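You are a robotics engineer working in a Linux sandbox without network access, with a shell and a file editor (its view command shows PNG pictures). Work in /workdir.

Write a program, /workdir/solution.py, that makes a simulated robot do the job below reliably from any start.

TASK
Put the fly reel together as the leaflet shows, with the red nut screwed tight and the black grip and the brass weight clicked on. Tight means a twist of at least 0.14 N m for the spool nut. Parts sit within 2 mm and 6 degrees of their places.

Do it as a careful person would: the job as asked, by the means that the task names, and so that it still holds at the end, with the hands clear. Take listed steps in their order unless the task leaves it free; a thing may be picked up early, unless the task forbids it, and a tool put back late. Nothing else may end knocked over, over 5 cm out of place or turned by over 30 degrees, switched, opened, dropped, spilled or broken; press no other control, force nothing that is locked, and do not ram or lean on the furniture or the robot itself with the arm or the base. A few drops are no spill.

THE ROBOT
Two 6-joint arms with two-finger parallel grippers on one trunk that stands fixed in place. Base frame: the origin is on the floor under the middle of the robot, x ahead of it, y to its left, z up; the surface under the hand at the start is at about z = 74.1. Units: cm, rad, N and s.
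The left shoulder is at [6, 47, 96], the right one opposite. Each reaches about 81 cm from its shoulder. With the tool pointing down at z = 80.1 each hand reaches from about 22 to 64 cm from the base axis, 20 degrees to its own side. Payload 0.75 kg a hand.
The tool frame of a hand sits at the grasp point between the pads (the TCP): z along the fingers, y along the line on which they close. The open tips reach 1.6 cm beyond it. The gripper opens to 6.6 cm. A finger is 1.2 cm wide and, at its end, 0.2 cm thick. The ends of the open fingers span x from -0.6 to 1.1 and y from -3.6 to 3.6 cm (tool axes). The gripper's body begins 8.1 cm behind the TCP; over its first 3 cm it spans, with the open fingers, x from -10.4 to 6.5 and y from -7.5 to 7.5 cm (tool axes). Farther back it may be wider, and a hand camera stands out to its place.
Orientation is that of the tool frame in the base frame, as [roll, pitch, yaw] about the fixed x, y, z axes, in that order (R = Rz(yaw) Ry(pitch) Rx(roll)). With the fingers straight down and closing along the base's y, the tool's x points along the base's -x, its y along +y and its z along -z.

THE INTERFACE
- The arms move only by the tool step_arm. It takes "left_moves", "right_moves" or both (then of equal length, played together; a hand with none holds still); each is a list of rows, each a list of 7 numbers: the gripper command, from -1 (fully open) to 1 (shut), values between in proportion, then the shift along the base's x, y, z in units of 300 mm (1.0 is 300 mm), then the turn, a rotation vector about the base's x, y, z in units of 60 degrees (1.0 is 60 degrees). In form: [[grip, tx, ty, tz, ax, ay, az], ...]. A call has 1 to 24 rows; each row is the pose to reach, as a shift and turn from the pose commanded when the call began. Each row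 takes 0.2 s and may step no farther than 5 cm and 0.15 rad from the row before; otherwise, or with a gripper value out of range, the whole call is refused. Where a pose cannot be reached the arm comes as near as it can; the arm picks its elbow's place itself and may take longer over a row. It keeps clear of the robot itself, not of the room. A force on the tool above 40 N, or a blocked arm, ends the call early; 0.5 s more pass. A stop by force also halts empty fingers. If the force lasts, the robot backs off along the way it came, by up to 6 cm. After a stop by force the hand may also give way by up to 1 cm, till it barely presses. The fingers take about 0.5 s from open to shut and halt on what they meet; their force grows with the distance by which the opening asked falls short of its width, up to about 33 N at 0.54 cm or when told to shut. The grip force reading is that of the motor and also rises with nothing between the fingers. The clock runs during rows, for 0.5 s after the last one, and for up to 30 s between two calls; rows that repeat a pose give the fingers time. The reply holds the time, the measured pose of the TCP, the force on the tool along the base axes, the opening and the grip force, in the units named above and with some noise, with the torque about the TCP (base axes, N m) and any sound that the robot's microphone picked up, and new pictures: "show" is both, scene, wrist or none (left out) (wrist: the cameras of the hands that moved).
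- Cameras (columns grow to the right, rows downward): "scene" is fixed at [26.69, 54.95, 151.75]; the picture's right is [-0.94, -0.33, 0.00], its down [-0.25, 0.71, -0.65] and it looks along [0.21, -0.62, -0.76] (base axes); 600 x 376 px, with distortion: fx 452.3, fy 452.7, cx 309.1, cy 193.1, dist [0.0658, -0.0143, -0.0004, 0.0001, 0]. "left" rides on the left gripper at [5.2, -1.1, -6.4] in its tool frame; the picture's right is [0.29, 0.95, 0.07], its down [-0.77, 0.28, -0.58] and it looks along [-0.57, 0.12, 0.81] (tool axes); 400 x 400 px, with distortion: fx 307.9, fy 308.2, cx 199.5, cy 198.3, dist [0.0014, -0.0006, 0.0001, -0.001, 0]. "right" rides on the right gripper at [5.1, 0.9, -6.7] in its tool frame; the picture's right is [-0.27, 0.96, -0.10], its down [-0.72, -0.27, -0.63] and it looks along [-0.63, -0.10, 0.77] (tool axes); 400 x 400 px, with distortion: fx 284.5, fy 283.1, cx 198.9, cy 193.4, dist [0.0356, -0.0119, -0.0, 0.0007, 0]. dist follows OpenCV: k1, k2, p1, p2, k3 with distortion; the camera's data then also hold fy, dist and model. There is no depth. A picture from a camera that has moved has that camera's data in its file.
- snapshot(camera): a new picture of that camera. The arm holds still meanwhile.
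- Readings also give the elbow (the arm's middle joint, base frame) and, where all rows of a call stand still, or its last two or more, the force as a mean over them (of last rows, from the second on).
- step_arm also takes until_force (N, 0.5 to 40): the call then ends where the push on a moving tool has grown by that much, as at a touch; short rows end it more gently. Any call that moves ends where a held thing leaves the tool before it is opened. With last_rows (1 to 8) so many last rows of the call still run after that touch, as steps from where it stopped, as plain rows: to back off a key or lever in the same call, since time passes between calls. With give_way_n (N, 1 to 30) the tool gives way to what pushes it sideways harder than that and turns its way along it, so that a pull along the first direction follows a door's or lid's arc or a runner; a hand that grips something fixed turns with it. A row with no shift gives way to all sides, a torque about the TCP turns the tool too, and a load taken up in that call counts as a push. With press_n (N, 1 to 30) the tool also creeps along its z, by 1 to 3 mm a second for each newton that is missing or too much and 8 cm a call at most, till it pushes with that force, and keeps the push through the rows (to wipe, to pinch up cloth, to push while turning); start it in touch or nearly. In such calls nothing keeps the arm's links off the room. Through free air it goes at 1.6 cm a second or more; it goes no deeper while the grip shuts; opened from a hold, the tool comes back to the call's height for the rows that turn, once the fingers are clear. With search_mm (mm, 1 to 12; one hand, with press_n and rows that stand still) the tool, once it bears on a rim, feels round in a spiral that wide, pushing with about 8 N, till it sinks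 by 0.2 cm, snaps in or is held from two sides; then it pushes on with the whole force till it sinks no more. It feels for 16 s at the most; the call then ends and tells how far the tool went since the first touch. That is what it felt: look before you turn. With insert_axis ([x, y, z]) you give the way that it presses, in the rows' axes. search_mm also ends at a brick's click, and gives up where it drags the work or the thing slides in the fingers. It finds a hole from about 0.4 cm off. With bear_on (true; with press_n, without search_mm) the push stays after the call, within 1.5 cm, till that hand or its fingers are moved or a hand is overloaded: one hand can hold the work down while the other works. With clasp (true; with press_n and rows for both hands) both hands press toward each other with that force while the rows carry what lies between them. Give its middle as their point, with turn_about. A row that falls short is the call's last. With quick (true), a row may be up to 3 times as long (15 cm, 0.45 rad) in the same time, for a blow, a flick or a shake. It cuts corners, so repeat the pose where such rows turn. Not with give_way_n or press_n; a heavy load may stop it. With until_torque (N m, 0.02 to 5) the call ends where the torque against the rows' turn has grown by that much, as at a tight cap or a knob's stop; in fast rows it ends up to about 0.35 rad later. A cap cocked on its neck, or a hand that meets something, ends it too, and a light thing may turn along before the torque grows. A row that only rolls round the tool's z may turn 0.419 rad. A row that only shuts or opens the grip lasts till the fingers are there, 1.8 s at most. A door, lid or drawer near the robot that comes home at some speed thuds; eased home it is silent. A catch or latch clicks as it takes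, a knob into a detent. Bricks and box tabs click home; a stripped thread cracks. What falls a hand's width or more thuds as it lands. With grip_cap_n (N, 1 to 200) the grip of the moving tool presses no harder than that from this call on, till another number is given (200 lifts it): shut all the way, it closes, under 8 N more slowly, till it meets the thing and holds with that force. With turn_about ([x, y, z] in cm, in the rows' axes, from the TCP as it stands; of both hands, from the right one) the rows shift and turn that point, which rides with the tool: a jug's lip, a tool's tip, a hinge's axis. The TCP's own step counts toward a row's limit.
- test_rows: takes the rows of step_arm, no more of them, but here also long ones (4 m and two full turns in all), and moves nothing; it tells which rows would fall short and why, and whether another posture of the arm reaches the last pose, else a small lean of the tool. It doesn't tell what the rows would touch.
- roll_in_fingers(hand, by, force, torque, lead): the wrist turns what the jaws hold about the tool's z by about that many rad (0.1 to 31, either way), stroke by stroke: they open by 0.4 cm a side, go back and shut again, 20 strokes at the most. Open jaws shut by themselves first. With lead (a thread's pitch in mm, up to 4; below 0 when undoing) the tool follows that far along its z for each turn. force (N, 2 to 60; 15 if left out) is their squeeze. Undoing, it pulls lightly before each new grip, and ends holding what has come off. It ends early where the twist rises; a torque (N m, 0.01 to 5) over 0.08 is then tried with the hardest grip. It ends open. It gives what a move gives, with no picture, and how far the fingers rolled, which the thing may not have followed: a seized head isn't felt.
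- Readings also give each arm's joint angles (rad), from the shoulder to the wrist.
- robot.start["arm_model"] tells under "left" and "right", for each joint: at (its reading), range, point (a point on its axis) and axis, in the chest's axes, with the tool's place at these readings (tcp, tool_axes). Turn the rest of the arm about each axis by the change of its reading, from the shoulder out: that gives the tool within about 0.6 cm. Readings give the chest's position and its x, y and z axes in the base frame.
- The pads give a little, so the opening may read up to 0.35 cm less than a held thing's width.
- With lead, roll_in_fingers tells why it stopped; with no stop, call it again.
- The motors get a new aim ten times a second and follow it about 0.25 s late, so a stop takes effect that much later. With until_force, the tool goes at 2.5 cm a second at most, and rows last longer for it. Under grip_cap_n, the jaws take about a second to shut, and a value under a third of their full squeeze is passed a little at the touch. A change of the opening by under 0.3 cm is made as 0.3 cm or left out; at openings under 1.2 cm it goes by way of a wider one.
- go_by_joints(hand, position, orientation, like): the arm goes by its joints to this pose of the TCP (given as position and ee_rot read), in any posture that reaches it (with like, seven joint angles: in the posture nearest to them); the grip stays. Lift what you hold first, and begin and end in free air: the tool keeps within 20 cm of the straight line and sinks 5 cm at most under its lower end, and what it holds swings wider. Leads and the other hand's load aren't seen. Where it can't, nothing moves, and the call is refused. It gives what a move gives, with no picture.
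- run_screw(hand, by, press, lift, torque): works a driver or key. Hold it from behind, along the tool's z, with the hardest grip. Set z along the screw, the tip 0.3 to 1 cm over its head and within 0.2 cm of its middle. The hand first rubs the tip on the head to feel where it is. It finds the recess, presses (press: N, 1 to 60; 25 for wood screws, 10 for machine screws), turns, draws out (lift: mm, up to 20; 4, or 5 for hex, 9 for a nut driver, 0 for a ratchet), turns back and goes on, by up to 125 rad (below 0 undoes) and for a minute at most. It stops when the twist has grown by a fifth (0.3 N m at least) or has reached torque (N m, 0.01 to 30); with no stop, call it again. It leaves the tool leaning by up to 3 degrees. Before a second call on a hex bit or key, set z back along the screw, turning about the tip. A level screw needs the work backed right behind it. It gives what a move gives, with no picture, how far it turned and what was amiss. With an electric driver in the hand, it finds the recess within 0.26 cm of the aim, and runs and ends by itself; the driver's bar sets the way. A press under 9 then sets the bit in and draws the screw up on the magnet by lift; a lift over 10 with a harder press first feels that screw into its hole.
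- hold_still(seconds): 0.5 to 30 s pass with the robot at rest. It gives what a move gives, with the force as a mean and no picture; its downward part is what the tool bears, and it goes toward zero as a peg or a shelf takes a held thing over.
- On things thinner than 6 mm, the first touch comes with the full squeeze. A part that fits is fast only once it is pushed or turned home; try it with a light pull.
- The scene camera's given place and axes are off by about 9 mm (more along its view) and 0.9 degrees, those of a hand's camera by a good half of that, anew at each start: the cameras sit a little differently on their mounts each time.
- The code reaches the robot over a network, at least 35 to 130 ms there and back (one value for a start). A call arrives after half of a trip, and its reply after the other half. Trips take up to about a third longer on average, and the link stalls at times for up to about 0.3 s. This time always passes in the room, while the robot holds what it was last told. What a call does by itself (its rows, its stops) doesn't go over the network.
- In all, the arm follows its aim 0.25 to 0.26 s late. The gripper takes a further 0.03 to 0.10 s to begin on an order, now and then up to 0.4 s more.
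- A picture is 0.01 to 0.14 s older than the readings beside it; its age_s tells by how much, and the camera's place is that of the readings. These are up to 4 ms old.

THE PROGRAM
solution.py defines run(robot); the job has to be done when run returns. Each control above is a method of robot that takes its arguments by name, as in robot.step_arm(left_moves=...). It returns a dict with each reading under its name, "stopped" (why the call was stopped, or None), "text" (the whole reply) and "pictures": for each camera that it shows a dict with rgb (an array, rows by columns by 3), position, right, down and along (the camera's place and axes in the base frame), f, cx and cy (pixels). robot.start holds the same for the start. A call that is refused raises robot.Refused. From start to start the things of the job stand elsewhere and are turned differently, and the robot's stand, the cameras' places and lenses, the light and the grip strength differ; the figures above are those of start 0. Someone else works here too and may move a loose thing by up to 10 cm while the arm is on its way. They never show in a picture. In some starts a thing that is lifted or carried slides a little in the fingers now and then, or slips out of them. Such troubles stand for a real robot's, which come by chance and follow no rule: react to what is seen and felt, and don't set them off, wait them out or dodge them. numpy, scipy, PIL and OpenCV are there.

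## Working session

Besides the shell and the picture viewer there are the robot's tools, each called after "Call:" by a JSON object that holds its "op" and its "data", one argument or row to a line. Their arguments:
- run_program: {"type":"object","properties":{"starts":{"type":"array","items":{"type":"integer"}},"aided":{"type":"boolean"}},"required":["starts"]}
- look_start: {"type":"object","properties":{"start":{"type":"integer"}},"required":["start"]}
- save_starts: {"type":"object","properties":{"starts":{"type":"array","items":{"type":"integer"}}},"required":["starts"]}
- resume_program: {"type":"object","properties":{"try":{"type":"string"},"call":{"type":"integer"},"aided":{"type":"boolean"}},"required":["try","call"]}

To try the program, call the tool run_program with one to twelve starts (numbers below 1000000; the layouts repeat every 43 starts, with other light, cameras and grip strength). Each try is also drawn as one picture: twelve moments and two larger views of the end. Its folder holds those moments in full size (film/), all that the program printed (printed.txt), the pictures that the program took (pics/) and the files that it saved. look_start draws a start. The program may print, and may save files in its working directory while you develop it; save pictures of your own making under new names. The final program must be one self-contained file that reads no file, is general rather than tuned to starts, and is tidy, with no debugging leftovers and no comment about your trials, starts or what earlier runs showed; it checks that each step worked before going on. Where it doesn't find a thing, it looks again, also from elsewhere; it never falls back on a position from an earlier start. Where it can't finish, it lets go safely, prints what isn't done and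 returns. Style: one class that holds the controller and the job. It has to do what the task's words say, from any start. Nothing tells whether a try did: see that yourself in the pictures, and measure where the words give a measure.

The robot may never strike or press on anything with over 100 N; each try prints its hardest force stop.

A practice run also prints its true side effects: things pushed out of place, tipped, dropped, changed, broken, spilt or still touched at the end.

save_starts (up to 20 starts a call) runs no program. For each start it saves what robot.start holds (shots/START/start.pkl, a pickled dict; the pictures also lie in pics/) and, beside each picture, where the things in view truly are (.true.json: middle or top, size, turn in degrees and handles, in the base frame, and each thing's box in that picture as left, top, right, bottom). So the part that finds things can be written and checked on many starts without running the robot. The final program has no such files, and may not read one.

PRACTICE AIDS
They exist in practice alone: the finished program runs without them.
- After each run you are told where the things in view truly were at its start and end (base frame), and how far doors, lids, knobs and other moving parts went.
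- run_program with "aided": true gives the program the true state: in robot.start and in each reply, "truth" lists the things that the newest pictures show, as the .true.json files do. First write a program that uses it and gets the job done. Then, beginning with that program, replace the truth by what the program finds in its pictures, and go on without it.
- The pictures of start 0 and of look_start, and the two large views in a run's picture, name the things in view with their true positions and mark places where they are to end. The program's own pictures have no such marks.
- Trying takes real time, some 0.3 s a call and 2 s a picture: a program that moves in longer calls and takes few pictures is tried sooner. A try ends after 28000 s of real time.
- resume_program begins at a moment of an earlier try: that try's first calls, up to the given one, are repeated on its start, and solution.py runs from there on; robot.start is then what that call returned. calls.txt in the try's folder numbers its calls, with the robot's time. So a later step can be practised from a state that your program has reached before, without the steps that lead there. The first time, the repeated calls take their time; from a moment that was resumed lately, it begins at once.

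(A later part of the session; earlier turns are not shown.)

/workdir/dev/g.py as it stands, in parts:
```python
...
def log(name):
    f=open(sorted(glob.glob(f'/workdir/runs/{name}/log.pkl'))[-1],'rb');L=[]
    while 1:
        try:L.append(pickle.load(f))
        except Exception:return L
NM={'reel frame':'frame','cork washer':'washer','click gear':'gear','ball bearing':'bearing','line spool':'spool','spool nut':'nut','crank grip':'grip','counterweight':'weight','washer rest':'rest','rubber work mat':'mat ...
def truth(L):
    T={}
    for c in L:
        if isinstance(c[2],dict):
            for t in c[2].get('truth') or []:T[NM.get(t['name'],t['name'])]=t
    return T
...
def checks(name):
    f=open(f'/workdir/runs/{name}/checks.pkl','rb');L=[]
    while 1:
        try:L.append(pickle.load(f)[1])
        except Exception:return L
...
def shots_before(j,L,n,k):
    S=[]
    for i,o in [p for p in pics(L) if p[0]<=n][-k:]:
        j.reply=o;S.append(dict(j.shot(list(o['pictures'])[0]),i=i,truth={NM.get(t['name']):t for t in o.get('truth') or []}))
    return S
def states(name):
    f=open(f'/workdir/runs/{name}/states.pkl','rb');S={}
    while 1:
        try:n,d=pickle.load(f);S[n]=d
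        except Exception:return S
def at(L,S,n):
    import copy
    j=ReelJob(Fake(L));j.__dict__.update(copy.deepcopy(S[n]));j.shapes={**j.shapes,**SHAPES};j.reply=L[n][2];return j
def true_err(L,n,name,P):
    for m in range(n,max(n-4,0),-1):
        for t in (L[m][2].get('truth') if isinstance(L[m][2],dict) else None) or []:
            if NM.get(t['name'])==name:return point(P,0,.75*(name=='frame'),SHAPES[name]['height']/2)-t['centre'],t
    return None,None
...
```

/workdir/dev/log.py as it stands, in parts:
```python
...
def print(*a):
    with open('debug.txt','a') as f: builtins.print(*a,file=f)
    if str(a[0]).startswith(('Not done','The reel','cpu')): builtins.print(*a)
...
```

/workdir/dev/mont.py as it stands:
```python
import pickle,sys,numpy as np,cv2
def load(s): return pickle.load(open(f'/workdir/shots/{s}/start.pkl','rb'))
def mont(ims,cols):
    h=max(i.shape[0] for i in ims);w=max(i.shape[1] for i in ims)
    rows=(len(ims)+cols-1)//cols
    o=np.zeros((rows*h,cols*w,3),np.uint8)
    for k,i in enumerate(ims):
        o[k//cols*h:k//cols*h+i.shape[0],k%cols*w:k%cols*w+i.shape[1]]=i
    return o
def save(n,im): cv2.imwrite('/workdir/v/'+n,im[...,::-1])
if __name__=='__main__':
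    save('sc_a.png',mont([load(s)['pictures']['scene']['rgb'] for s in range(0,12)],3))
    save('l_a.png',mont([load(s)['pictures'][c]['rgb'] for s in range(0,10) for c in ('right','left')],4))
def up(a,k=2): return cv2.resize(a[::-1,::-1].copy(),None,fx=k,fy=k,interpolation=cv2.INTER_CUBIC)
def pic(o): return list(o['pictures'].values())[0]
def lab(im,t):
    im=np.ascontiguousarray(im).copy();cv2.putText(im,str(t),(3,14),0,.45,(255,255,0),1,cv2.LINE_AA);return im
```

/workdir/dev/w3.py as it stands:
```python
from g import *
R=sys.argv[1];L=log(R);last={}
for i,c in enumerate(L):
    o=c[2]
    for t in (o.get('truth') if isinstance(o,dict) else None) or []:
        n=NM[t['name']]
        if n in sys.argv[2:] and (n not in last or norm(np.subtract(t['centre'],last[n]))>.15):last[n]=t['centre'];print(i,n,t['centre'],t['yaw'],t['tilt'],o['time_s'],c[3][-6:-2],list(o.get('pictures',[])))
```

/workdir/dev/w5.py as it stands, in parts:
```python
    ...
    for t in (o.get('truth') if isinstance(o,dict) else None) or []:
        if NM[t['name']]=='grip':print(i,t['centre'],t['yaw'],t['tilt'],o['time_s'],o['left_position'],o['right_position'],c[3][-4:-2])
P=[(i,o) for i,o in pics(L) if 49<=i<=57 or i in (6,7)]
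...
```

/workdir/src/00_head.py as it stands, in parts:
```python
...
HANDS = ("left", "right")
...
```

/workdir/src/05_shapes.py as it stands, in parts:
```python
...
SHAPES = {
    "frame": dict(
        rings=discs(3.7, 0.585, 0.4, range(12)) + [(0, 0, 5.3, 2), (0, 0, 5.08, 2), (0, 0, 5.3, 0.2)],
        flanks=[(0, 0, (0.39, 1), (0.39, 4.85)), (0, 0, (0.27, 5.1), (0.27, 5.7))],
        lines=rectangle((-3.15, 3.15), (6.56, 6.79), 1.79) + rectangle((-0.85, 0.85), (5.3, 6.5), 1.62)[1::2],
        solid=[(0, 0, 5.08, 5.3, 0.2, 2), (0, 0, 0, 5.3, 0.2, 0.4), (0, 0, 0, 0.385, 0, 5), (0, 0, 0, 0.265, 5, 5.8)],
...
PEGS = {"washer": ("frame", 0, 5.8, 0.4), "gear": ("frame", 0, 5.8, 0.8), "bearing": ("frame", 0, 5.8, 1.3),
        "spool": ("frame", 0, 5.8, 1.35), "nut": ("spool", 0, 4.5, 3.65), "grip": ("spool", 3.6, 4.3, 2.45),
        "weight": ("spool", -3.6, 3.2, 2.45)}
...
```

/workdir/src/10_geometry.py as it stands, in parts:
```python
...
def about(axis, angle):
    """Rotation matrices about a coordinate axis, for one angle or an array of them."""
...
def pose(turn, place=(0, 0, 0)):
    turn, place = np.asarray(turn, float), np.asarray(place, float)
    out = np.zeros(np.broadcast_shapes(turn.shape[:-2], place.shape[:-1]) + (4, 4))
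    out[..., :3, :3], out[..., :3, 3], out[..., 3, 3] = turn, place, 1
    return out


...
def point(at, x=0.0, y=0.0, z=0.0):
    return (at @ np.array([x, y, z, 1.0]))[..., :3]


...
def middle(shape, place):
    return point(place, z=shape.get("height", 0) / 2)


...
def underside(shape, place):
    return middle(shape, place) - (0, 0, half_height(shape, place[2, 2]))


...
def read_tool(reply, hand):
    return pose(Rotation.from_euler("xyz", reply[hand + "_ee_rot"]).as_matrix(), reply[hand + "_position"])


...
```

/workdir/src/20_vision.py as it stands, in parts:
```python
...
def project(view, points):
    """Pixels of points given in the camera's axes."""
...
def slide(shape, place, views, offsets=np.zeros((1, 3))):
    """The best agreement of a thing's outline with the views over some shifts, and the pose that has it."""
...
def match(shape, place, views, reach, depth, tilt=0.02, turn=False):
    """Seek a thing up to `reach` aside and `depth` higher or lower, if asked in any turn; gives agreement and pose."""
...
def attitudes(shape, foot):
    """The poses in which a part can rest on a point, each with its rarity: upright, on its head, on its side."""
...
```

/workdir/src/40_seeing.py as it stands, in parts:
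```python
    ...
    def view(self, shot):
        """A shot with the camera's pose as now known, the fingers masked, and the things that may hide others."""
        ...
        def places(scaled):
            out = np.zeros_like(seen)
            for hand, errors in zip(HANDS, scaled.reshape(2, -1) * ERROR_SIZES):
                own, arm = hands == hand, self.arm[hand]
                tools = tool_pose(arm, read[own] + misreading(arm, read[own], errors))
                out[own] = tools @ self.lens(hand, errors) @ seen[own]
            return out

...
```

View /workdir/v/s.png

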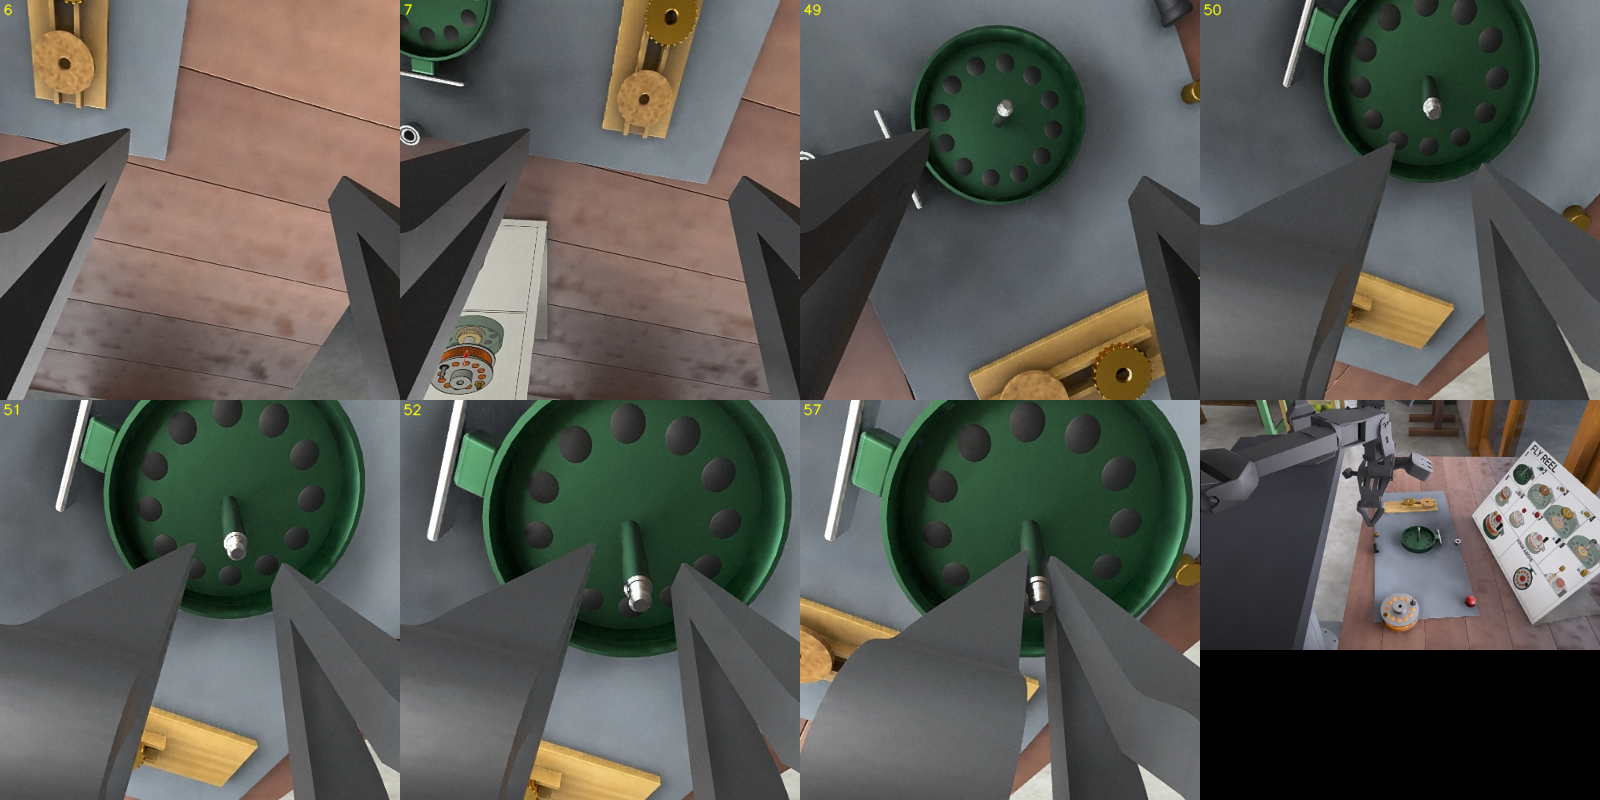

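```bash
cd /workdir/dev; cat > w6.py <<'EOF'
from g import *
for d in sorted(glob.glob('/workdir/runs/0*/states.pkl')):
    R=d.split('/')[-2];L=log(R);last=None;out=[];T=truth(L[:30])
    if 'grip' not in T or 'mat' not in T:continue
    M=pose(about(2,np.radians(T['mat']['yaw']+90)),T['mat']['centre']);p=point(inv(M),*T['grip']['centre']);mats=set()
    for i,c in enumerate(L):
        o=c[2]
        if not isinstance(o,dict):continue
        for t in o.get('truth') or []:
            if NM[t['name']]=='mat':mats.add((*t['centre'],t['yaw']))
            if NM[t['name']]=='grip' and last!=0:
                d=min(norm(np.subtract(o[h+'_position'],t['centre'])) for h in HANDS)
                if d<3:last=0;continue
                if last and (norm(np.subtract(t['centre'],last[0]))>.05 or abs(t['yaw']-last[1])>3):out.append('%d:%s %s %d d%.0f'%(i,'/'.join(c[3][-4:-2]),np.subtract(t['centre'],last[0])[:2],t['yaw']-last[1],d))
                last=t['centre'],t['yaw']
    print(R[:3],R[9:],p[:2].round(1),len(mats),len(out),'; '.join(out[:3]))
EOF
python w6.py | cut -c1-190
```

```text
024 0 [ -7.3 -25.7] 1 2 51:pick/grasp [-0.4  0.2] 284 d27; 52:pick/line [0.1 0. ] 2 d28
024 5 [  5.  -25.8] 1 1 33:look_from/travel [0.1 0. ] -66 d16
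025 10 [-8.1  0.5] 2 4 56:pick/grasp [-0.3 -0.1] -76 d28; 185:set_down/travel [-0.1  0.9] 7 d10; 186:set_down/line [0. 0.] 8 d7Traceback (most recent call last):
  File "/workdir/dev/w6.py", line 10, in <module>
    if NM[t['name']]=='mat':mats.add((*t['centre'],t['yaw']))
       ~~^^^^^^^^^^^
KeyError: 'camp lantern'
```

```bash
cd /workdir/dev; sed -i "s/NM\[t\['name'\]\]/NM.get(t['name'])/g" w6.py w3.py; python w6.py | cut -c1-170
```

```text
024 0 [ -7.3 -25.7] 1 2 51:pick/grasp [-0.4  0.2] 284 d27; 52:pick/line [0.1 0. ] 2 d28
024 5 [  5.  -25.8] 1 1 33:look_from/travel [0.1 0. ] -66 d16
025 10 [-8.1  0.5] 2 4 56:pick/grasp [-0.3 -0.1] -76 d28; 185:set_down/travel [-0.1  0.9] 7 d10; 186:set_down/line [0. 0.] 8 d7
025 14 [-11.  -23.1] 1 2 51:pick/grasp [0.1 0. ] -70 d26; 52:pick/line [0.2 0. ] -9 d27
025 17 [-14.4   1.2] 1 0 
025 22 [  3.7 -31.7] 1 0 
025 28 [ -9.2 -12.9] 1 2 53:pick/grasp [ 0.  -0.2] -67 d34; 457:pick/grasp [0.  0.1] 4 d3
025 7 [-11.    9.4] 1 2 56:pick/grasp [ 0.  -0.3] -73 d15; 57:pick/line [ 0.  -0.1] -6 d16
026 10 [-9.4  1.6] 1 0 
027 1 [-2.8 12.7] 2 1 55:pick/grasp [0.1 0.4] -79 d8
027 17 [-14.4   1.2] 1 0 
027 2 [-11.1 -13.8] 1 1 50:pick/grasp [ 0.  -0.1] -68 d19
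027 3 [-12.1 -21.6] 1 2 55:pick/grasp [-4.6  0.9] 112 d27; 56:pick/line [-2.7 -0.4] -172 d30
027 30 [  1.8 -24. ] 1 1 53:pick/grasp [0.1 0.1] -67 d29
027 32 [10.5 14. ] 1 2 22:look_from/travel [-0.3  0. ] -75 d22; 23:look_from/travel [0.2 0. ] 9 d24
027 36 [ 12.1 -15.1] 1 1 55:pick/grasp [-0.1  0. ] 66 d36
027 38 [-11.1  15.3] 1 2 53:pick/grasp [0.  0.4] 78 d20; 54:pick/line [ 0.  -0.1] -2 d21
028 11 [  8.9 -13.5] 1 1 24:look_from/travel [0.  0.1] 294 d17
028 12 [-11.5   5.8] 1 2 49:pick/grasp [ 0.  -0.4] -78 d14; 386:stroke/twist [0.  0.1] 0 d12
028 13 [-9.7 -0.4] 1 2 61:lower/line [-0.1 -0.1] -67 d12; 62:lower/line [-0.1 -0.2] -8 d12
028 15 [ -9.4 -15.9] 1 1 24:look_from/travel [0.  0.1] 294 d13
028 16 [ 9.8 -3.2] 1 0 
028 17 [-14.4   1.2] 1 0 
028 32 [10.6 14. ] 1 2 59:pick/line [-0.1  0. ] -66 d20; 451:pick/travel [-6.9 -5.5] 171 d13
028 38 [-11.1  15.3] 1 2 53:pick/grasp [0.  0.2] 71 d20; 54:pick/line [ 0.  -0.1] -5 d21
028 4 [-8.1  0.1] 1 2 53:pick/grasp [ 0.4 -0.1] 79 d9; 54:pick/line [-0.1  0. ] -4 d12
028 6 [-18.  -15.3] 1 0 
028 8 [  1.1 -15.9] 1 2 53:pick/grasp [ 0.  -0.5] 79 d17; 54:pick/line [0.  0.1] -4 d18
028 9 [-12.2 -22.4] 1 2 56:lower/line [ 0.2 -0.2] -74 d25; 57:lower/line [ 0.1 -0.1] -5 d25
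029 16 [ 9.8 -3.2] 1 7 51:pick/grasp [0.1 0.1] -68 d11; 52:pick/line [-0.1  0. ] 2 d13; 414:stroke/twist [0.1 0. ] 0 d20
029 18 [-4.9 -7.8] 1 2 54:pick/grasp [0.1 0.4] -79 d10; 55:pick/line [ 0.  -0.1] 4 d13
029 19 [-11.9 -10.7] 1 2 61:set_down/release [-0.2  0.3] 288 d13; 299:put_on/release [-0.1  0. ] 0 d14
029 20 [-11.2 -26.6] 1 2 88:lower/line [0.2 0.1] 61 d27; 220:fetch/travel [ 0.  -0.1] 0 d29
029 21 [ -3.9 -18.4] 1 1 29:look_from/travel [-0.1  0.1] 294 d16
029 23 [-10.8 -14.7] 1 1 59:pick/grasp [0.1 0. ] -66 d35
029 24 [ 12.  -15.5] 1 2 63:lower/line [-0.2 -0.4] -279 d20; 64:lower/line [0.2 0.3] -15 d20
029 26 [-8.2 11.2] 1 2 65:lower/line [ 0.2 -0.1] -69 d15; 66:lower/line [0.  0.1] 3 d15
029 27 [-10.1 -22.6] 1 1 51:pick/grasp [-0.2  0.3] 286 d25
029 29 [-11.5 -19.4] 1 1 25:look_from/travel [-0.1  0. ] -66 d18
030 12 [-11.5   5.8] 1 2 55:lower/line [ 0.  -0.2] -70 d12; 56:lower/line [ 0.  -0.2] -6 d12
030 15 [ -9.4 -16. ] 1 2 54:pick/grasp [0.  0.2] 291 d19; 55:pick/line [ 0.  -0.1] 3 d20
030 25 [-12.4  -2.9] 1 3 55:pick/grasp [-5.2 -1.7] -49 d19; 56:pick/line [ -4.1 -15.3] -34 d88; 57:set_down/travel [-0.1  0. ] -4 d88
030 31 [ -3.1 -11. ] 1 1 50:pick/grasp [ 0.3 -0.2] -79 d12
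030 33 [-10.1 -12. ] 1 2 68:lower/line [-0.2  0.3] 283 d16; 69:lower/line [ 0.1 -0.2] 11 d17
030 34 [11.9  7. ] 1 2 49:pick/grasp [ 0.3 -0.1] -79 d14; 50:pick/line [0. 0.] 4 d16
030 35 [-13.5 -19.1] 1 3 64:lower/line [0. 0.] 7 d27; 65:release/line [0. 0.] 5 d27; 76:pick/grasp [ 0.  -0.1] -328 d33
030 37 [-12.5  -3.9] 1 2 52:pick/grasp [-3.4 -2.4] 99 d18; 53:pick/line [-0.5 -0.6] -7 d20
030 38 [-11.1  15.3] 1 2 53:pick/grasp [0.  0.2] 73 d20; 54:pick/line [0.  0.1] 5 d21
030 39 [11.4  6.1] 1 2 29:look_from/travel [-0.3  0.2] 284 d23; 30:look_from/travel [ 0.2 -0.1] 10 d24
```

```bash
cd /workdir && awk '/===== weight/,0' runs/030_start34/debug.txt | cut -c1-180 | head -64; cd dev; python w3.py 030_start34 weight | cut -c1-170 | head -20
```

```text
482 ===== weight t 922.50 cpu 94.59
484 locate weight 0.84 | TRUE weight [0.97 0.57 0.14] tilt 1/0
484 plan weight inf left [55.11 -5.33 75.64] [-0.01 -0.   -1.  ] [41.14 -6.52 79.66] [ 0.  0. -1.]
484 move weight 2.78 right [55.12 -5.47 75.64] [ 0.36  0.21 -0.91] [ 47.63 -14.87  75.56] [ 0.43  0.   -0.9 ]
485 track weight 0.86 [1.] [-0.45 -0.03 -0.  ] | TRUE weight [0.53 0.54 0.14] tilt 1/0
486 track weight 0.81 [1. 1.] [-0.03  0.02 -0.  ] | TRUE weight [0.5  0.56 0.14] tilt 1/0
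487 track weight 0.67 [1.   0.97] [-0.07 -0.   -0.  ] | TRUE weight [0.43 0.56 0.14] tilt 1/0
487 pick [ 0.08 -0.01  0.03]
488 grasp weight 1.26 22.70
   # 490 ['stopped in row 5 (right hand): the held thing left the tool; the commanded pose is now the measured one']
Setback: the right arm stopped (stopped in row 5 (right hand): the held thing left the tool; the commanded pose is now the measured one).
495 track spool 0.78 [0.85 0.76] [ 0.06  0.02 -0.05] | TRUE spool [ 0.94  0.53 -0.27] tilt 1/1 dyaw 1
498 track spool 0.85 [0.85 0.55 0.7 ] [-0.01 -0.05 -0.04] | TRUE spool [ 0.93  0.48 -0.31] tilt 1/1 dyaw 1
498 gauge weight 0.15 [-0.06 -0.01 -0.08] [0.37 0.38] [ 0.77 -0.    0.14] | TRUE weight [-12.82   3.86   3.52] tilt 1/180
518 leaflet 292 340
518 mat 0.39
518 rest 0.55
518 weight [[0.69, 0.48, 54.97, -9.81, 73.48, -1.0]]
518 | TRUE weight [ 1.17  0.59 -0.62] tilt 180/180
520 locate weight 0.87 | TRUE weight [ 1.    0.6  -0.02] tilt 0/180
520 plan weight inf left [54.52 -9.8  75.48] [-0. -0. -1.] [41.18 -6.54 79.6 ] [ 0.  0. -1.]
520 move weight 2.01 right [54.69 -9.91 75.51] [ 0.22  0.22 -0.95] [ 47.7  -14.82  75.28] [ 0.16  0.28 -0.95]
522 track weight 0.84 [1.] [-0.27 -0.06 -0.  ] | TRUE weight [ 0.73  0.53 -0.02] tilt 0/180
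523 track weight 0.85 [1. 1.] [-0.  0. -0.] | TRUE weight [ 0.73  0.54 -0.02] tilt 0/180
524 track weight 0.74 [1. 1.] [-0.09 -0.05 -0.  ] | TRUE weight [ 0.64  0.49 -0.02] tilt 0/180
526 pick [-0.14 -0.08 -0.18]
527 grasp weight 1.22 22.40
529 inspect weight [ 0.45  0.39 -0.11  0.33] [-0.08  0.   -0.05] [ 0. -0. -0.] | TRUE weight [0.88 0.33 0.06] tilt 1/179
531 lower 1.64 [ 0.03 -0.13 -0.2 ] [-9.7 -8.7  4.3]
532 lower 1.44 [ 0.01 -0.01  0.03] [ 1.8  1.4 -1. ]
533 lower 1.23 [0.04 0.04 0.2 ] [-3.3 -3.9  9.2]
534 lower 1.03 [0.07 0.07 0.4 ] [-14.5  -9.8  14.1]
535 lower 1.22 [0.06 0.06 0.19] [-6.3 -5.   8.4]
536 lower 1.02 [0.06 0.06 0.41] [-4.  -2.7  7.4]
541 locate weight 0.84 | TRUE weight [ 0.94  0.56 -0.28] tilt 1/180
541 plan weight 1.98 right [ 47.97 -14.52  75.31] [ 0.    0.01 -1.  ] [40.63 -6.61 79.6 ] [-0. -0. -1.]
543 track weight 0.83 [1.] [-0.02 -0.05  0.  ] | TRUE weight [ 0.93  0.5  -0.28] tilt 0/180
544 track weight 0.75 [1. 1.] [ 0.01 -0.01  0.  ] | TRUE weight [ 0.93  0.5  -0.28] tilt 0/180
545 track weight 0.72 [1. 1.] [ 0.03 -0.01 -0.  ] | TRUE weight [ 0.96  0.48 -0.28] tilt 0/180
545 pick [0.06 0.05 0.05]
546 grasp weight 1.30 23.40
549 inspect weight [0.76 0.65 0.51 0.31] [ 0.09 -0.01  0.06] [0.02 0.02 0.  ] | TRUE weight [ 0.82  0.58 -0.34] tilt 1/179
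549 track spool 0.86 [0.33] [-0.08 -0.    0.02] | TRUE spool [ 0.85  0.48 -0.29] tilt 0/1 dyaw 1
550 inspect weight [ 0.44  0.33  0.21 -0.14] [-0.   -0.01 -0.  ] [0.02 0.02 0.  ] | TRUE weight [ 0.88  0.54 -0.34] tilt 0/179
550 track spool 0.86 [0.21] [-0.   -0.03  0.03] | TRUE spool [ 0.85  0.45 -0.26] tilt 0/1 dyaw 1
552 lower 0.59 [0.02 0.09 0.02] [0.8 0.2 3.1]
553 lower 0.30 [0.04 0.13 0.17] [-10.6 -10.6   4.6]
554 lower 0.00 [0.13 0.2  0.45] [-1.1 -1.6  8.2]
556 lower 0.23 [0.12 0.11 0.2 ] [10.6 12.6  2.4]
557 lower 0.00 [0.13 0.11 0.45] [-0.6 -0.7  6.3]
559 lower 0.20 [0.13 0.02 0.24] [ -9.  -10.5   2.8]
560 lower 0.00 [0.13 0.02 0.43] [-7.4 -7.4  5.8]
562 lower 0.20 [0.13 0.05 0.21] [-0.8 -0.6  3.9]
563 lower 0.00 [0.21 0.12 0.4 ] [2.3 3.  8.3]
564 track spool 0.70 [0.17] [ 0.25 -0.18  0.26] | TRUE spool [ 1.1   0.27 -0.  ] tilt 0/2 dyaw -178
565 track spool 0.72 [0.18] [-0.01 -0.11 -0.11] | TRUE spool [1.11 0.19 0.36] tilt 0/0 dyaw 3
567 inspect weight [0.7  0.62 0.22 0.28] [-0.03  0.01 -0.02] [ 0.02 -0.02  0.  ] | TRUE weight [ 0.79  0.57 -0.29] tilt 0/177
567 track spool 0.67 [0.27] [ 0.   -0.08  0.34] | TRUE spool [1.1  0.19 0.33] tilt 1/0 dyaw 3
568 inspect weight [0.6  0.5  0.2  0.14] [-0.  0. -0.] [ 0.01 -0.    0.  ] | TRUE weight [ 0.88  0.53 -0.25] tilt 1/177
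568 track spool 0.71 [0.23] [ 0.02 -0.05  0.02] | TRUE spool [1.12 0.15 0.35] tilt 1/0 dyaw 3
570 lower 0.72 [0.01 0.05 0.07] [2.  3.2 2.7]
571 lower 0.48 [0.06 0.08 0.12] [-1.7 -1.   4.3]
572 lower 0.24 [ 0.02  0.05 -0.03] [-8.1 -8.5  2.5]
573 lower 0.00 [0.03 0.04 0.01] [-1.9 -1.8  4.2]
0 weight [54.4, -5.9, 74.1] 26.0 0 0.0 [] ['scene', 'right', 'left']
488 weight [54.4, -5.7, 74.2] 22.0 1 939.5 ['fetch', 'move', 'pick', 'grasp'] []
489 weight [54.3, -5.8, 78.4] 22.0 1 941.1 ['fetch', 'move', 'pick', 'line'] []
490 weight [53.8, -10.4, 74.1] 68.0 180 943.3 ['fetch', 'move', 'set_down', 'travel'] ['right']
527 weight [53.7, -10.3, 74.2] 68.0 180 1030.3 ['fetch', 'move', 'pick', 'grasp'] []
528 weight [53.6, -10.3, 78.2] 68.0 180 1031.8 ['fetch', 'move', 'pick', 'line'] []
529 weight [47.0, -14.6, 77.7] 83.0 179 1033.5 ['fetch', 'move', 'set_down', 'travel'] ['right']
530 weight [47.1, -14.9, 74.5] 83.0 179 1035.2 ['fetch', 'move', 'set_down', 'line'] []
531 weight [47.0, -15.1, 74.2] 83.0 180 1036.1 ['move', 'set_down', 'lower', 'line'] []
532 weight [47.0, -14.9, 74.2] 83.0 179 1037.1 ['move', 'set_down', 'lower', 'line'] []
534 weight [47.1, -14.8, 74.1] 83.0 180 1039.4 ['move', 'set_down', 'lower', 'line'] []
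546 weight [47.3, -14.8, 74.2] 83.0 179 1065.5 ['put_on', 'fetch', 'pick', 'grasp'] []
547 weight [47.3, -14.7, 78.1] 83.0 179 1067.2 ['put_on', 'fetch', 'pick', 'line'] []
548 weight [43.4, -11.0, 79.4] -123.0 179 1072.2 ['fit', 'put_on', 'fetch', 'travel'] []
549 weight [39.9, -7.2, 81.3] 24.0 179 1077.0 ['fit', 'put_on', 'fetch', 'travel'] ['right']
550 weight [39.9, -7.2, 79.5] 24.0 179 1078.5 ['put_on', 'thread', 'line_up', 'line'] ['right']
551 weight [40.0, -7.1, 79.0] 23.0 179 1079.5 ['put_on', 'thread', 'line_up', 'line'] []
552 weight [40.0, -7.0, 78.8] 23.0 179 1080.5 ['put_on', 'thread', 'lower', 'line'] []
553 weight [40.0, -7.0, 78.6] 23.0 179 1081.4 ['put_on', 'thread', 'lower', 'line'] []
563 weight [40.2, -7.0, 78.6] 26.0 178 1102.5 ['put_on', 'thread', 'lower', 'line'] []
```

```bash
cd /workdir/dev && cat > w1.py <<'EOF'
from g import *
R='030_start34';L=log(R);S=states(R);C=checks(R);ims=[]
for c in C:
    if c['what']==['locate'] and c['name']=='weight' and c['n']<700:
        n=c['n'];j=at(L,S,n);sh=SHAPES['weight'];known=j.places['weight']
        V=[j.view(s) for s in shots_before(j,L,n,2)];foot=underside(sh,c['place'])
        for r,g in attitudes(sh,foot):
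            sc,P=match(sh,g,V,1.2,.5,turn=True);print(n,r,'%.2f'%sc,'bore %.2f'%slide(dict(rings=[(0, 0, sh["bore"], 0)]), P, V)[0],true_err(L,n,'weight',P)[1]['tilt'])
        for v in V:
            u=project(v,point(inv(v['camera']),*middle(sh,c['place'])));ims.append(lab(cv2.resize(cv2.getRectSubPix(v['rgb'],(50,50),tuple(u)),None,fx=5,fy=5,interpolation=cv2.INTER_CUBIC),n))
save('s.png',mont(ims,4))
EOF
python w1.py;  awk '$1>=574' ../runs/030_start34/debug.txt | grep -v -E ' lower |track spool|inspect' | cut -c1-170 | head -50
```

```text
484 0.0 0.87 bore 0.00 0
484 0.3 0.73 bore -0.01 0
484 0.1 0.45 bore 0.47 0
520 0.0 0.90 bore 0.00 180
520 0.3 0.79 bore 0.25 180
520 0.1 0.42 bore 0.60 180
541 0.0 0.87 bore 0.00 180
541 0.3 0.76 bore 0.00 180
541 0.1 0.51 bore 0.00 180
616 0.0 0.31 bore 0.03 4
616 0.3 0.26 bore -0.01 4
616 0.1 0.35 bore 0.70 4
639 0.0 0.25 bore 0.00 4
639 0.3 0.23 bore 0.00 4
639 0.1 0.38 bore 0.44 4
661 0.0 0.20 bore 0.00 4
661 0.3 0.22 bore 0.23 4
661 0.1 0.26 bore 0.00 4
691 0.0 0.28 bore 0.00 4
691 0.3 0.22 bore 0.07 4
691 0.1 0.35 bore 0.63 4
Setback: the right arm stopped (stopped in row 5 (right hand): the held thing left the tool; the commanded pose is now the measured one).
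574 press 7.00 [-0.04 -0.06 -0.04] [0.4 0.  6.5]
575 press 7.00 [-0.03 -0.07 -0.06] [-5.5 -7.2  9. ]
576 press 11.00 [-0.04 -0.05 -0.14] [-5.3 -7.6 13.5]
577 press 15.00 [ 0.01 -0.   -0.3 ] [ 4.8  3.  16.9]
578 press 19.00 [ 0.   -0.02 -0.31] [ 1.  -0.6 20.7]
584 gauge weight 0.25 [-0.07  0.05 -0.46] [ 0.74 -0.67] [0.81 0.13 0.13] | TRUE weight [-1.46  0.76  1.12] tilt 1/4
Setback: the weight is not on its peg.
592 gauge weight 0.07 [ 0.14  0.14 -0.18] [ 1.47 -1.09] [ 0.58  0.12 -0.08] | TRUE weight [-1.59  0.69  1.36] tilt 2/4
613 leaflet 272 292
613 mat 0.39
613 rest 0.55
613 weight [[0.33, 0.36, 32.11, 14.83, 73.88, 1.0], [0.24, 0.36, 32.02, 12.48, 74.36, 1.0], [0.3, 0.28, 31.95, 10.04, 73.82, 1.0]]
613 | TRUE weight [-10.19  22.23  -2.22] tilt 0/4
616 locate weight 0.28 | TRUE weight [-10.27  21.72  -2.66] tilt 0/4
636 leaflet 402 476
636 mat 0.40
636 rest 0.55
636 weight [[0.3, 0.29, 31.9, 10.03, 73.76, 1.0], [0.26, 0.32, 31.97, 12.47, 74.51, 1.0], [0.25, 0.3, 31.89, 10.27, 74.43, 1.0]]
636 | TRUE weight [-10.4   17.43  -2.34] tilt 0/4
639 locate weight 0.25 | TRUE weight [-10.32  17.38  -1.94] tilt 89/4
658 leaflet 284 330
658 mat 0.39
658 rest 0.55
658 weight [[0.26, 0.28, 32.05, 12.49, 74.44, 1.0], [0.25, 0.22, 49.77, 14.38, 73.29, 1.0], [0.17, 0.16, 49.45, 9.62, 73.74, 1.0]]
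658 | TRUE weight [-10.25  19.89  -1.66] tilt 0/4
661 locate weight 0.20 | TRUE weight [-10.41  19.83  -1.49] tilt 0/4
Setback: the weight is nowhere to be seen.
668 gauge weight 0.32 [ 0.11 -0.11  0.07] [-0.56  1.4 ] [0.63 0.25 0.26] | TRUE weight [-1.56  0.97  1.68] tilt 2/4
687 leaflet 362 421
687 mat 0.40
687 rest 0.55
687 weight [[0.25, 0.25, 49.71, 14.39, 73.39, 1.0], [0.2, 0.19, 49.47, 9.72, 73.71, 1.0], [0.15, 0.14, 36.04, 10.56, 73.39, 1.0]]
687 | TRUE weight [ 7.41 21.79 -2.71] tilt 0/4
691 locate weight 0.22 | TRUE weight [ 7.43 21.69 -2.38] tilt 89/4
711 leaflet 440 500
711 mat 0.39
711 rest 0.55
711 weight [[0.14, 0.27, 38.85, 13.97, 73.88, 0.0], [0.15, 0.26, 37.06, 14.03, 73.97, 0.0], [0.14, 0.21, 33.55, 10.64, 73.41, 0.0]]
711 | TRUE weight [-3.45 21.37 -2.22] tilt 90/4
715 locate weight 0.13 | TRUE weight [-2.99 21.48 -2.7 ] tilt 90/4
735 leaflet 276 328
735 mat 0.40
735 rest 0.55
735 weight [[0.2, 0.15, 49.51, 9.7, 73.6, 1.0], [0.1, 0.19, 42.83, 13.8, 73.64, 0.0], [0.12, 0.15, 35.87, 14.03, 73.83, 0.0]]
735 | TRUE weight [ 7.21 17.1  -2.5 ] tilt 0/4
738 locate weight 0.23 | TRUE weight [ 7.37 16.92 -2.61] tilt 0/4
Setback: the weight is nowhere to be seen.
746 gauge weight 0.15 [-0.12  0.09 -0.29] [ 1.28 -0.48] [ 0.81 -0.02  0.1 ] | TRUE weight [-1.32  0.7   1.31] tilt 1/4
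765 leaflet 286 310
```

View /workdir/v/s.png

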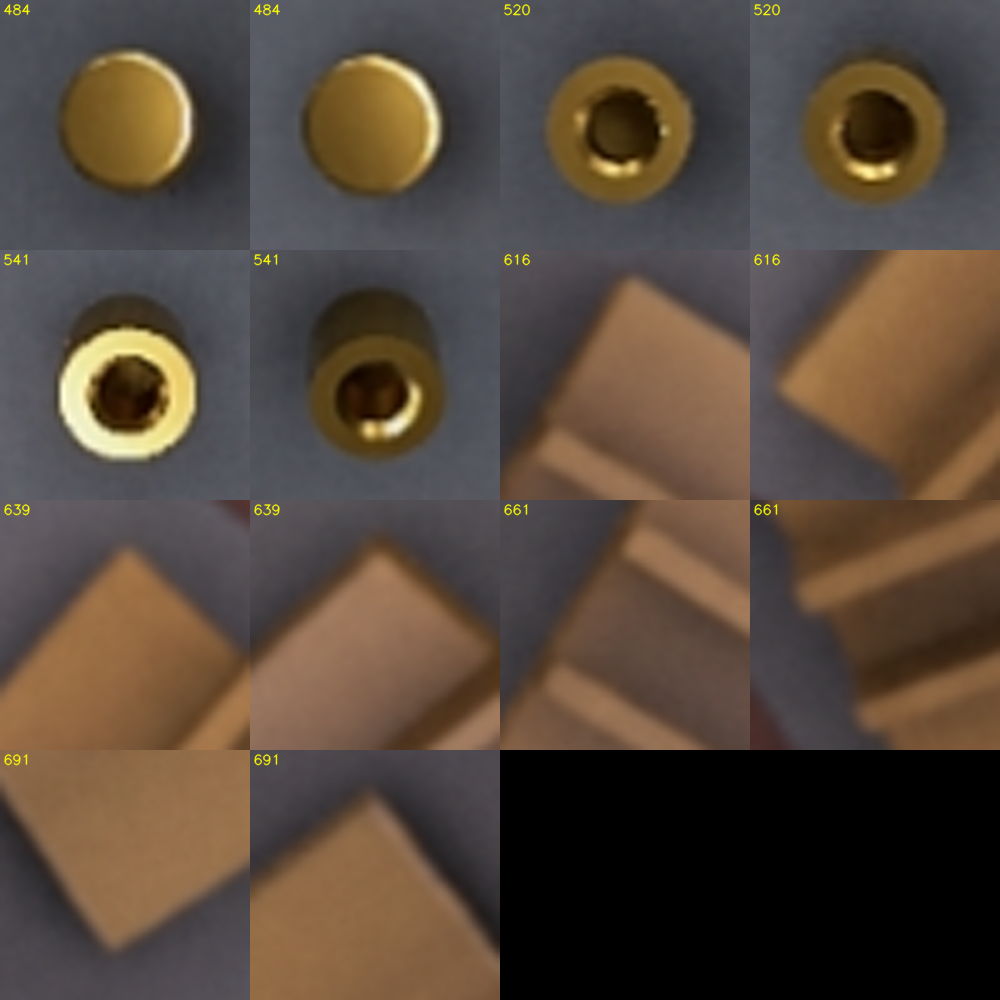

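```bash
cd /workdir/dev && cat > r5.py <<'EOF'
from g import *
for d in sorted(glob.glob('/workdir/runs/0*/states.pkl')):
    R=d.split('/')[-2];L=log(R);out=[];n=0;name=None
    for i,c in enumerate(L):
        o=c[2]
        if not isinstance(o,dict) or not i or c[0]!='step_arm':continue
        h=[k for k in c[1] if k.endswith('moves')][0][:-6]
        T={NM.get(t['name']):t for t in o.get('truth') or [] if NM.get(t['name']) in('frame',*PEGS)}
        rel=lambda n:point(inv(read_tool(o,h)),*T[n]['centre'])
        if 'pick' in c[3] and 'grasp' in c[3] and T:
            name=min(T,key=lambda n:norm(rel(n)));r0=rel(name);t0=o['time_s'];p0=np.array(o[h+'_position']);n+=1
        elif name and ({'lower','stroke','let_go'}&set(c[3])):name=None
        elif name in T:
            r=rel(name)
            if norm(r-r0)>.33:out.append('%s#%d %s t%.0f-%.0f d%.0f %.1f'%(name,n,c[3][-4 if 'line' in c[3] else -3],L[i-1][2]['time_s']-t0,o['time_s']-t0,norm(o[h+'_position']-p0),(r-r0)[2])) if abs((r-r0)[2])>.27 else 0
            r0=r
    if out:print(R[:3],R[9:],'; '.join(out))
EOF
python r5.py | cut -c1-260
```

```text
024 0 grip#8 travel t2-6 d36 -0.6
024 5 grip#8 travel t2-6 d8 0.9
025 17 grip#27 travel t2-6 d5 -1.0
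025 28 gear#2 line_up t6-7 d19 -0.5; grip#8 travel t2-7 d11 2.4
025 7 nut#8 twist t9-13 d23 0.3; grip#11 travel t2-6 d6 0.9
027 17 grip#8 travel t2-6 d5 -0.8
027 2 grip#9 travel t2-7 d8 1.4
027 3 nut#6 travel t2-4 d14 -0.3; grip#9 travel t2-7 d5 -0.4
027 30 spool#5 travel t2-6 d20 0.4
027 32 grip#6 travel t2-6 d24 0.6
027 36 grip#7 travel t2-6 d12 -0.3
028 11 weight#9 travel t2-6 d37 -0.5
028 12 grip#8 travel t2-6 d7 1.3
028 15 nut#7 travel t2-5 d14 -0.4
028 17 washer#2 travel t2-4 d27 0.3; gear#3 travel t2-4 d23 0.3; nut#6 travel t2-4 d13 0.3
028 4 spool#7 travel t2-4 d20 0.5; nut#8 travel t2-4 d13 0.4
028 6 washer#2 travel t2-6 d29 -0.5; grip#8 travel t2-6 d14 1.3
028 8 grip#8 travel t2-7 d6 -0.5
028 9 weight#11 travel t2-5 d31 -0.4
029 16 grip#10 travel t2-6 d6 0.9
029 18 gear#3 travel t2-4 d14 -0.3
029 20 grip#8 travel t2-6 d6 -0.3; weight#11 travel t2-5 d22 6.9; weight#11 travel t5-9 d26 5.5; weight#11 travel t9-13 d8 -5.2; weight#11 travel t13-16 d9 0.7; weight#11 travel t16-19 d6 -2.3; weight#11 pick t19-21 d2 -3.6; weight#11 pick t21-23 d0 -2.3; weig
029 26 gear#2 travel t2-4 d19 0.4
029 27 grip#10 travel t2-6 d20 0.9
030 12 spool#6 travel t2-4 d11 6.5; spool#6 travel t7-9 d29 -6.8; spool#6 travel t9-14 d31 8.6; spool#6 travel t14-16 d32 4.6; spool#6 travel t16-20 d33 -6.4; spool#6 travel t20-22 d37 8.6; spool#6 travel t22-28 d30 8.5; spool#6 travel t28-30 d75 -22.0; spool#
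030 15 grip#9 travel t2-6 d28 0.4
030 25 spool#6 pick t0-2 d4 3.7; spool#6 travel t4-7 d30 2.6; spool#6 travel t7-12 d27 -7.5; spool#6 travel t14-19 d30 8.7; spool#6 travel t19-20 d30 1.5; spool#6 travel t20-23 d24 -10.1; spool#6 travel t23-29 d32 24.6; spool#6 travel t29-31 d58 -10.5; spool#6
030 31 nut#6 pick t0-2 d4 0.3
030 33 grip#7 travel t2-6 d6 0.5
030 34 grip#8 travel t2-6 d19 0.4; weight#10 travel t2-4 d8 5.1; weight#10 travel t9-11 d27 9.8; weight#10 travel t11-16 d19 -7.5; weight#10 travel t16-19 d21 4.2; weight#10 travel t19-22 d19 1.6; weight#10 travel t22-27 d47 11.2; weight#10 travel t27-29 d51 -
030 35 frame#1 travel t2-4 d12 0.4; spool#6 travel t2-6 d27 0.5; grip#9 travel t2-6 d15 -0.9
030 37 grip#9 travel t2-6 d26 -0.5
030 38 grip#12 travel t2-7 d20 -0.5
```

```bash
cd /workdir && for r in runs/0[23]*; do n=$(grep -c 'Setback.*held thing left' $r/debug.txt 2>/dev/null); [ "${n:-0}" != 0 ] && echo $r $n; done; for s in 12 25 31 33 35 37 38 15; do echo "-- $s"; awk '/===== grip/&&s==25{exit}1' s=$s runs/030_start$s/debug.txt | grep -B2 -A3 Setback | cut -c1-150 | head -24; done; cd dev; python w3.py 030_start12 spool | head -8 | cut -c1-150;  python w3.py 030_start25 spool | head -6 | cut -c1-150
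```

```text
runs/030_start12 1
runs/030_start25 1
runs/030_start34 1
-- 12
208 grasp spool 3.11 25.50
   # 210 ['stopped in row 9 (right hand): the held thing left the tool; the commanded pose is now the measured one']
Setback: the right arm stopped (stopped in row 9 (right hand): the held thing left the tool; the commanded pose is now the measured one).
215 track frame 0.79 [0.99 0.99] [-0.05 -0.02 -0.01] | TRUE frame [-0.17  0.22  0.01] tilt 0/0 dyaw 1
218 track frame 0.77 [0.44 0.49 0.4 ] [ 0.01 -0.03 -0.  ] | TRUE frame [-0.16  0.19  0.01] tilt 0/0 dyaw 1
218 gauge spool 0.02 [-0.12 -0.19 -0.15] [ 2.42 -0.73] [0.14 0.29 0.18] | TRUE spool [-12.02  18.78   1.21] tilt 3/0 dyaw 151
-- 25
220 grasp spool 3.08 32.90
   # 221 ['stopped in row 5 (right hand): the held thing left the tool; the commanded pose is now the measured one']
Setback: the right arm stopped (stopped in row 5 (right hand): the held thing left the tool; the commanded pose is now the measured one).
226 track frame 0.83 [0.99 0.99] [-0.03  0.01 -0.03] | TRUE frame [-0.48  0.29 -0.08] tilt 0/0 dyaw 0
230 track frame 0.82 [0.47 0.46 0.43] [ 0.02 -0.01  0.  ] | TRUE frame [-0.46  0.29 -0.07] tilt 0/0 dyaw 1
230 gauge spool -0.00 [0.46 0.02 0.24] [1.1  0.39] [0.36 0.15 0.05] | TRUE spool [ 2.97 28.72  1.52] tilt 1/0 dyaw -101
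--
254 track frame 0.79 [0.9] [ 0.01 -0.03  0.04] | TRUE frame [-0.45  0.26 -0.03] tilt 0/0 dyaw 0
255 track spool 0.07 [0.94] [-0.39  0.93  0.33] | TRUE spool [-1.81 -5.78  0.23] tilt 0/0 dyaw 8
Setback: the spool is not where it was.
259 track frame 0.81 [0.99 0.99] [-0.01  0.01 -0.03] | TRUE frame [-0.47  0.27 -0.06] tilt 0/0 dyaw 0
261 locate spool 0.03 | TRUE spool [-0.8  -5.65 -0.09] tilt 1/0 dyaw -61
281 leaflet 69 82
-- 31
-- 33
128 track frame 0.77 [0.37] [0.05 0.12 0.06] | TRUE frame [-0.94 -1.17 -0.11] tilt 0/0 dyaw -120
129 track frame 0.39 [0.4] [ 0.17 -0.01 -0.29] | TRUE frame [-0.81 -1.21  0.17] tilt 0/0 dyaw -120
Setback: the washer does not go onto its peg.
135 inspect washer [0.82 0.72 0.43 0.69] [-0.01  0.    0.01] [ 0.04  0.04 -0.  ] | TRUE washer [-0.11 -0.48 -0.12] tilt 1/1
137 lower 1.80 [ 0.13 -0.05  0.08] [-1.  -0.9  4.1]
138 lower 1.60 [ 0.08 -0.09  0.11] [ 2.5 -0.1  3.5]
-- 35
-- 37
137 plan bearing 5.12 left [33.35 22.54 75.79] [-0.   -0.01 -1.  ] [38.42  5.24 77.46] [-0. -0. -1.]
138 track bearing 0.10 [1.] [-0.77 -0.56 -0.  ] | TRUE bearing [-6.98 -2.48 -0.06] tilt 0/0
Setback: the bearing is not where it was.
142 track frame 0.75 [1. 1.] [-0.01 -0.01  0.03] | TRUE frame [-0.3  -0.07 -0.17] tilt 1/0 dyaw 0
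144 locate bearing 0.07 | TRUE bearing [-7.27 -1.16 -0.67] tilt 0/0
163 leaflet 93 119
-- 38
206 track bearing 0.36 [1. 1.] [-0. -0.  0.] | TRUE bearing [-5.96 -0.   -0.18] tilt 0/0
207 track bearing 0.04 [1. 1.] [-0.25 -0.26 -0.  ] | TRUE bearing [-6.21 -0.26 -0.18] tilt 0/0
Setback: the bearing is not where it was.
213 track frame 0.76 [1. 1.] [ 0.01 -0.    0.09] | TRUE frame [-0.28  0.12 -0.25] tilt 0/0 dyaw 0
215 locate bearing -0.01 | TRUE bearing [-5.86  0.46 -0.78] tilt 0/0
235 leaflet 261 340
-- 15
0 spool [54.9, -33.5, 76.7] 88.0 0 0.0 [] ['scene', 'right', 'left']
209 spool [54.8, -33.5, 80.6] 88.0 0 431.8 ['put_on', 'fetch', 'pick', 'line'] []
210 spool [52.2, -27.0, 76.7] 132.0 0 434.7 ['fit', 'put_on', 'fetch', 'travel'] []
247 spool [52.2, -27.0, 80.6] 132.0 0 530.0 ['put_on', 'fetch', 'pick', 'line'] []
248 spool [44.8, -15.8, 85.0] 3.0 0 534.9 ['fit', 'put_on', 'fetch', 'travel'] []
249 spool [40.5, -8.5, 85.5] -78.0 1 538.7 ['fit', 'put_on', 'fetch', 'travel'] ['right']
250 spool [40.4, -8.5, 83.2] -77.0 0 540.5 ['put_on', 'thread', 'line_up', 'line'] ['right']
251 spool [40.4, -8.6, 82.6] -77.0 0 541.6 ['put_on', 'thread', 'line_up', 'line'] []
0 spool [38.8, -20.7, 76.2] 24.0 0 0.0 [] ['scene', 'right', 'left']
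221 spool [38.8, -20.4, 76.2] 20.0 0 462.4 ['put_on', 'fetch', 'pick', 'line'] []
255 spool [39.6, -13.4, 76.2] 14.0 0 556.8 ['put_on', 'fetch', 'pick', 'travel'] ['right']
289 spool [39.6, -13.4, 80.0] 14.0 0 649.1 ['put_on', 'fetch', 'pick', 'line'] []
290 spool [42.3, 8.3, 84.8] -88.0 0 654.0 ['fit', 'put_on', 'fetch', 'travel'] ['right']
291 spool [42.2, 8.3, 82.8] -88.0 0 655.6 ['put_on', 'thread', 'line_up', 'line'] ['right']
```

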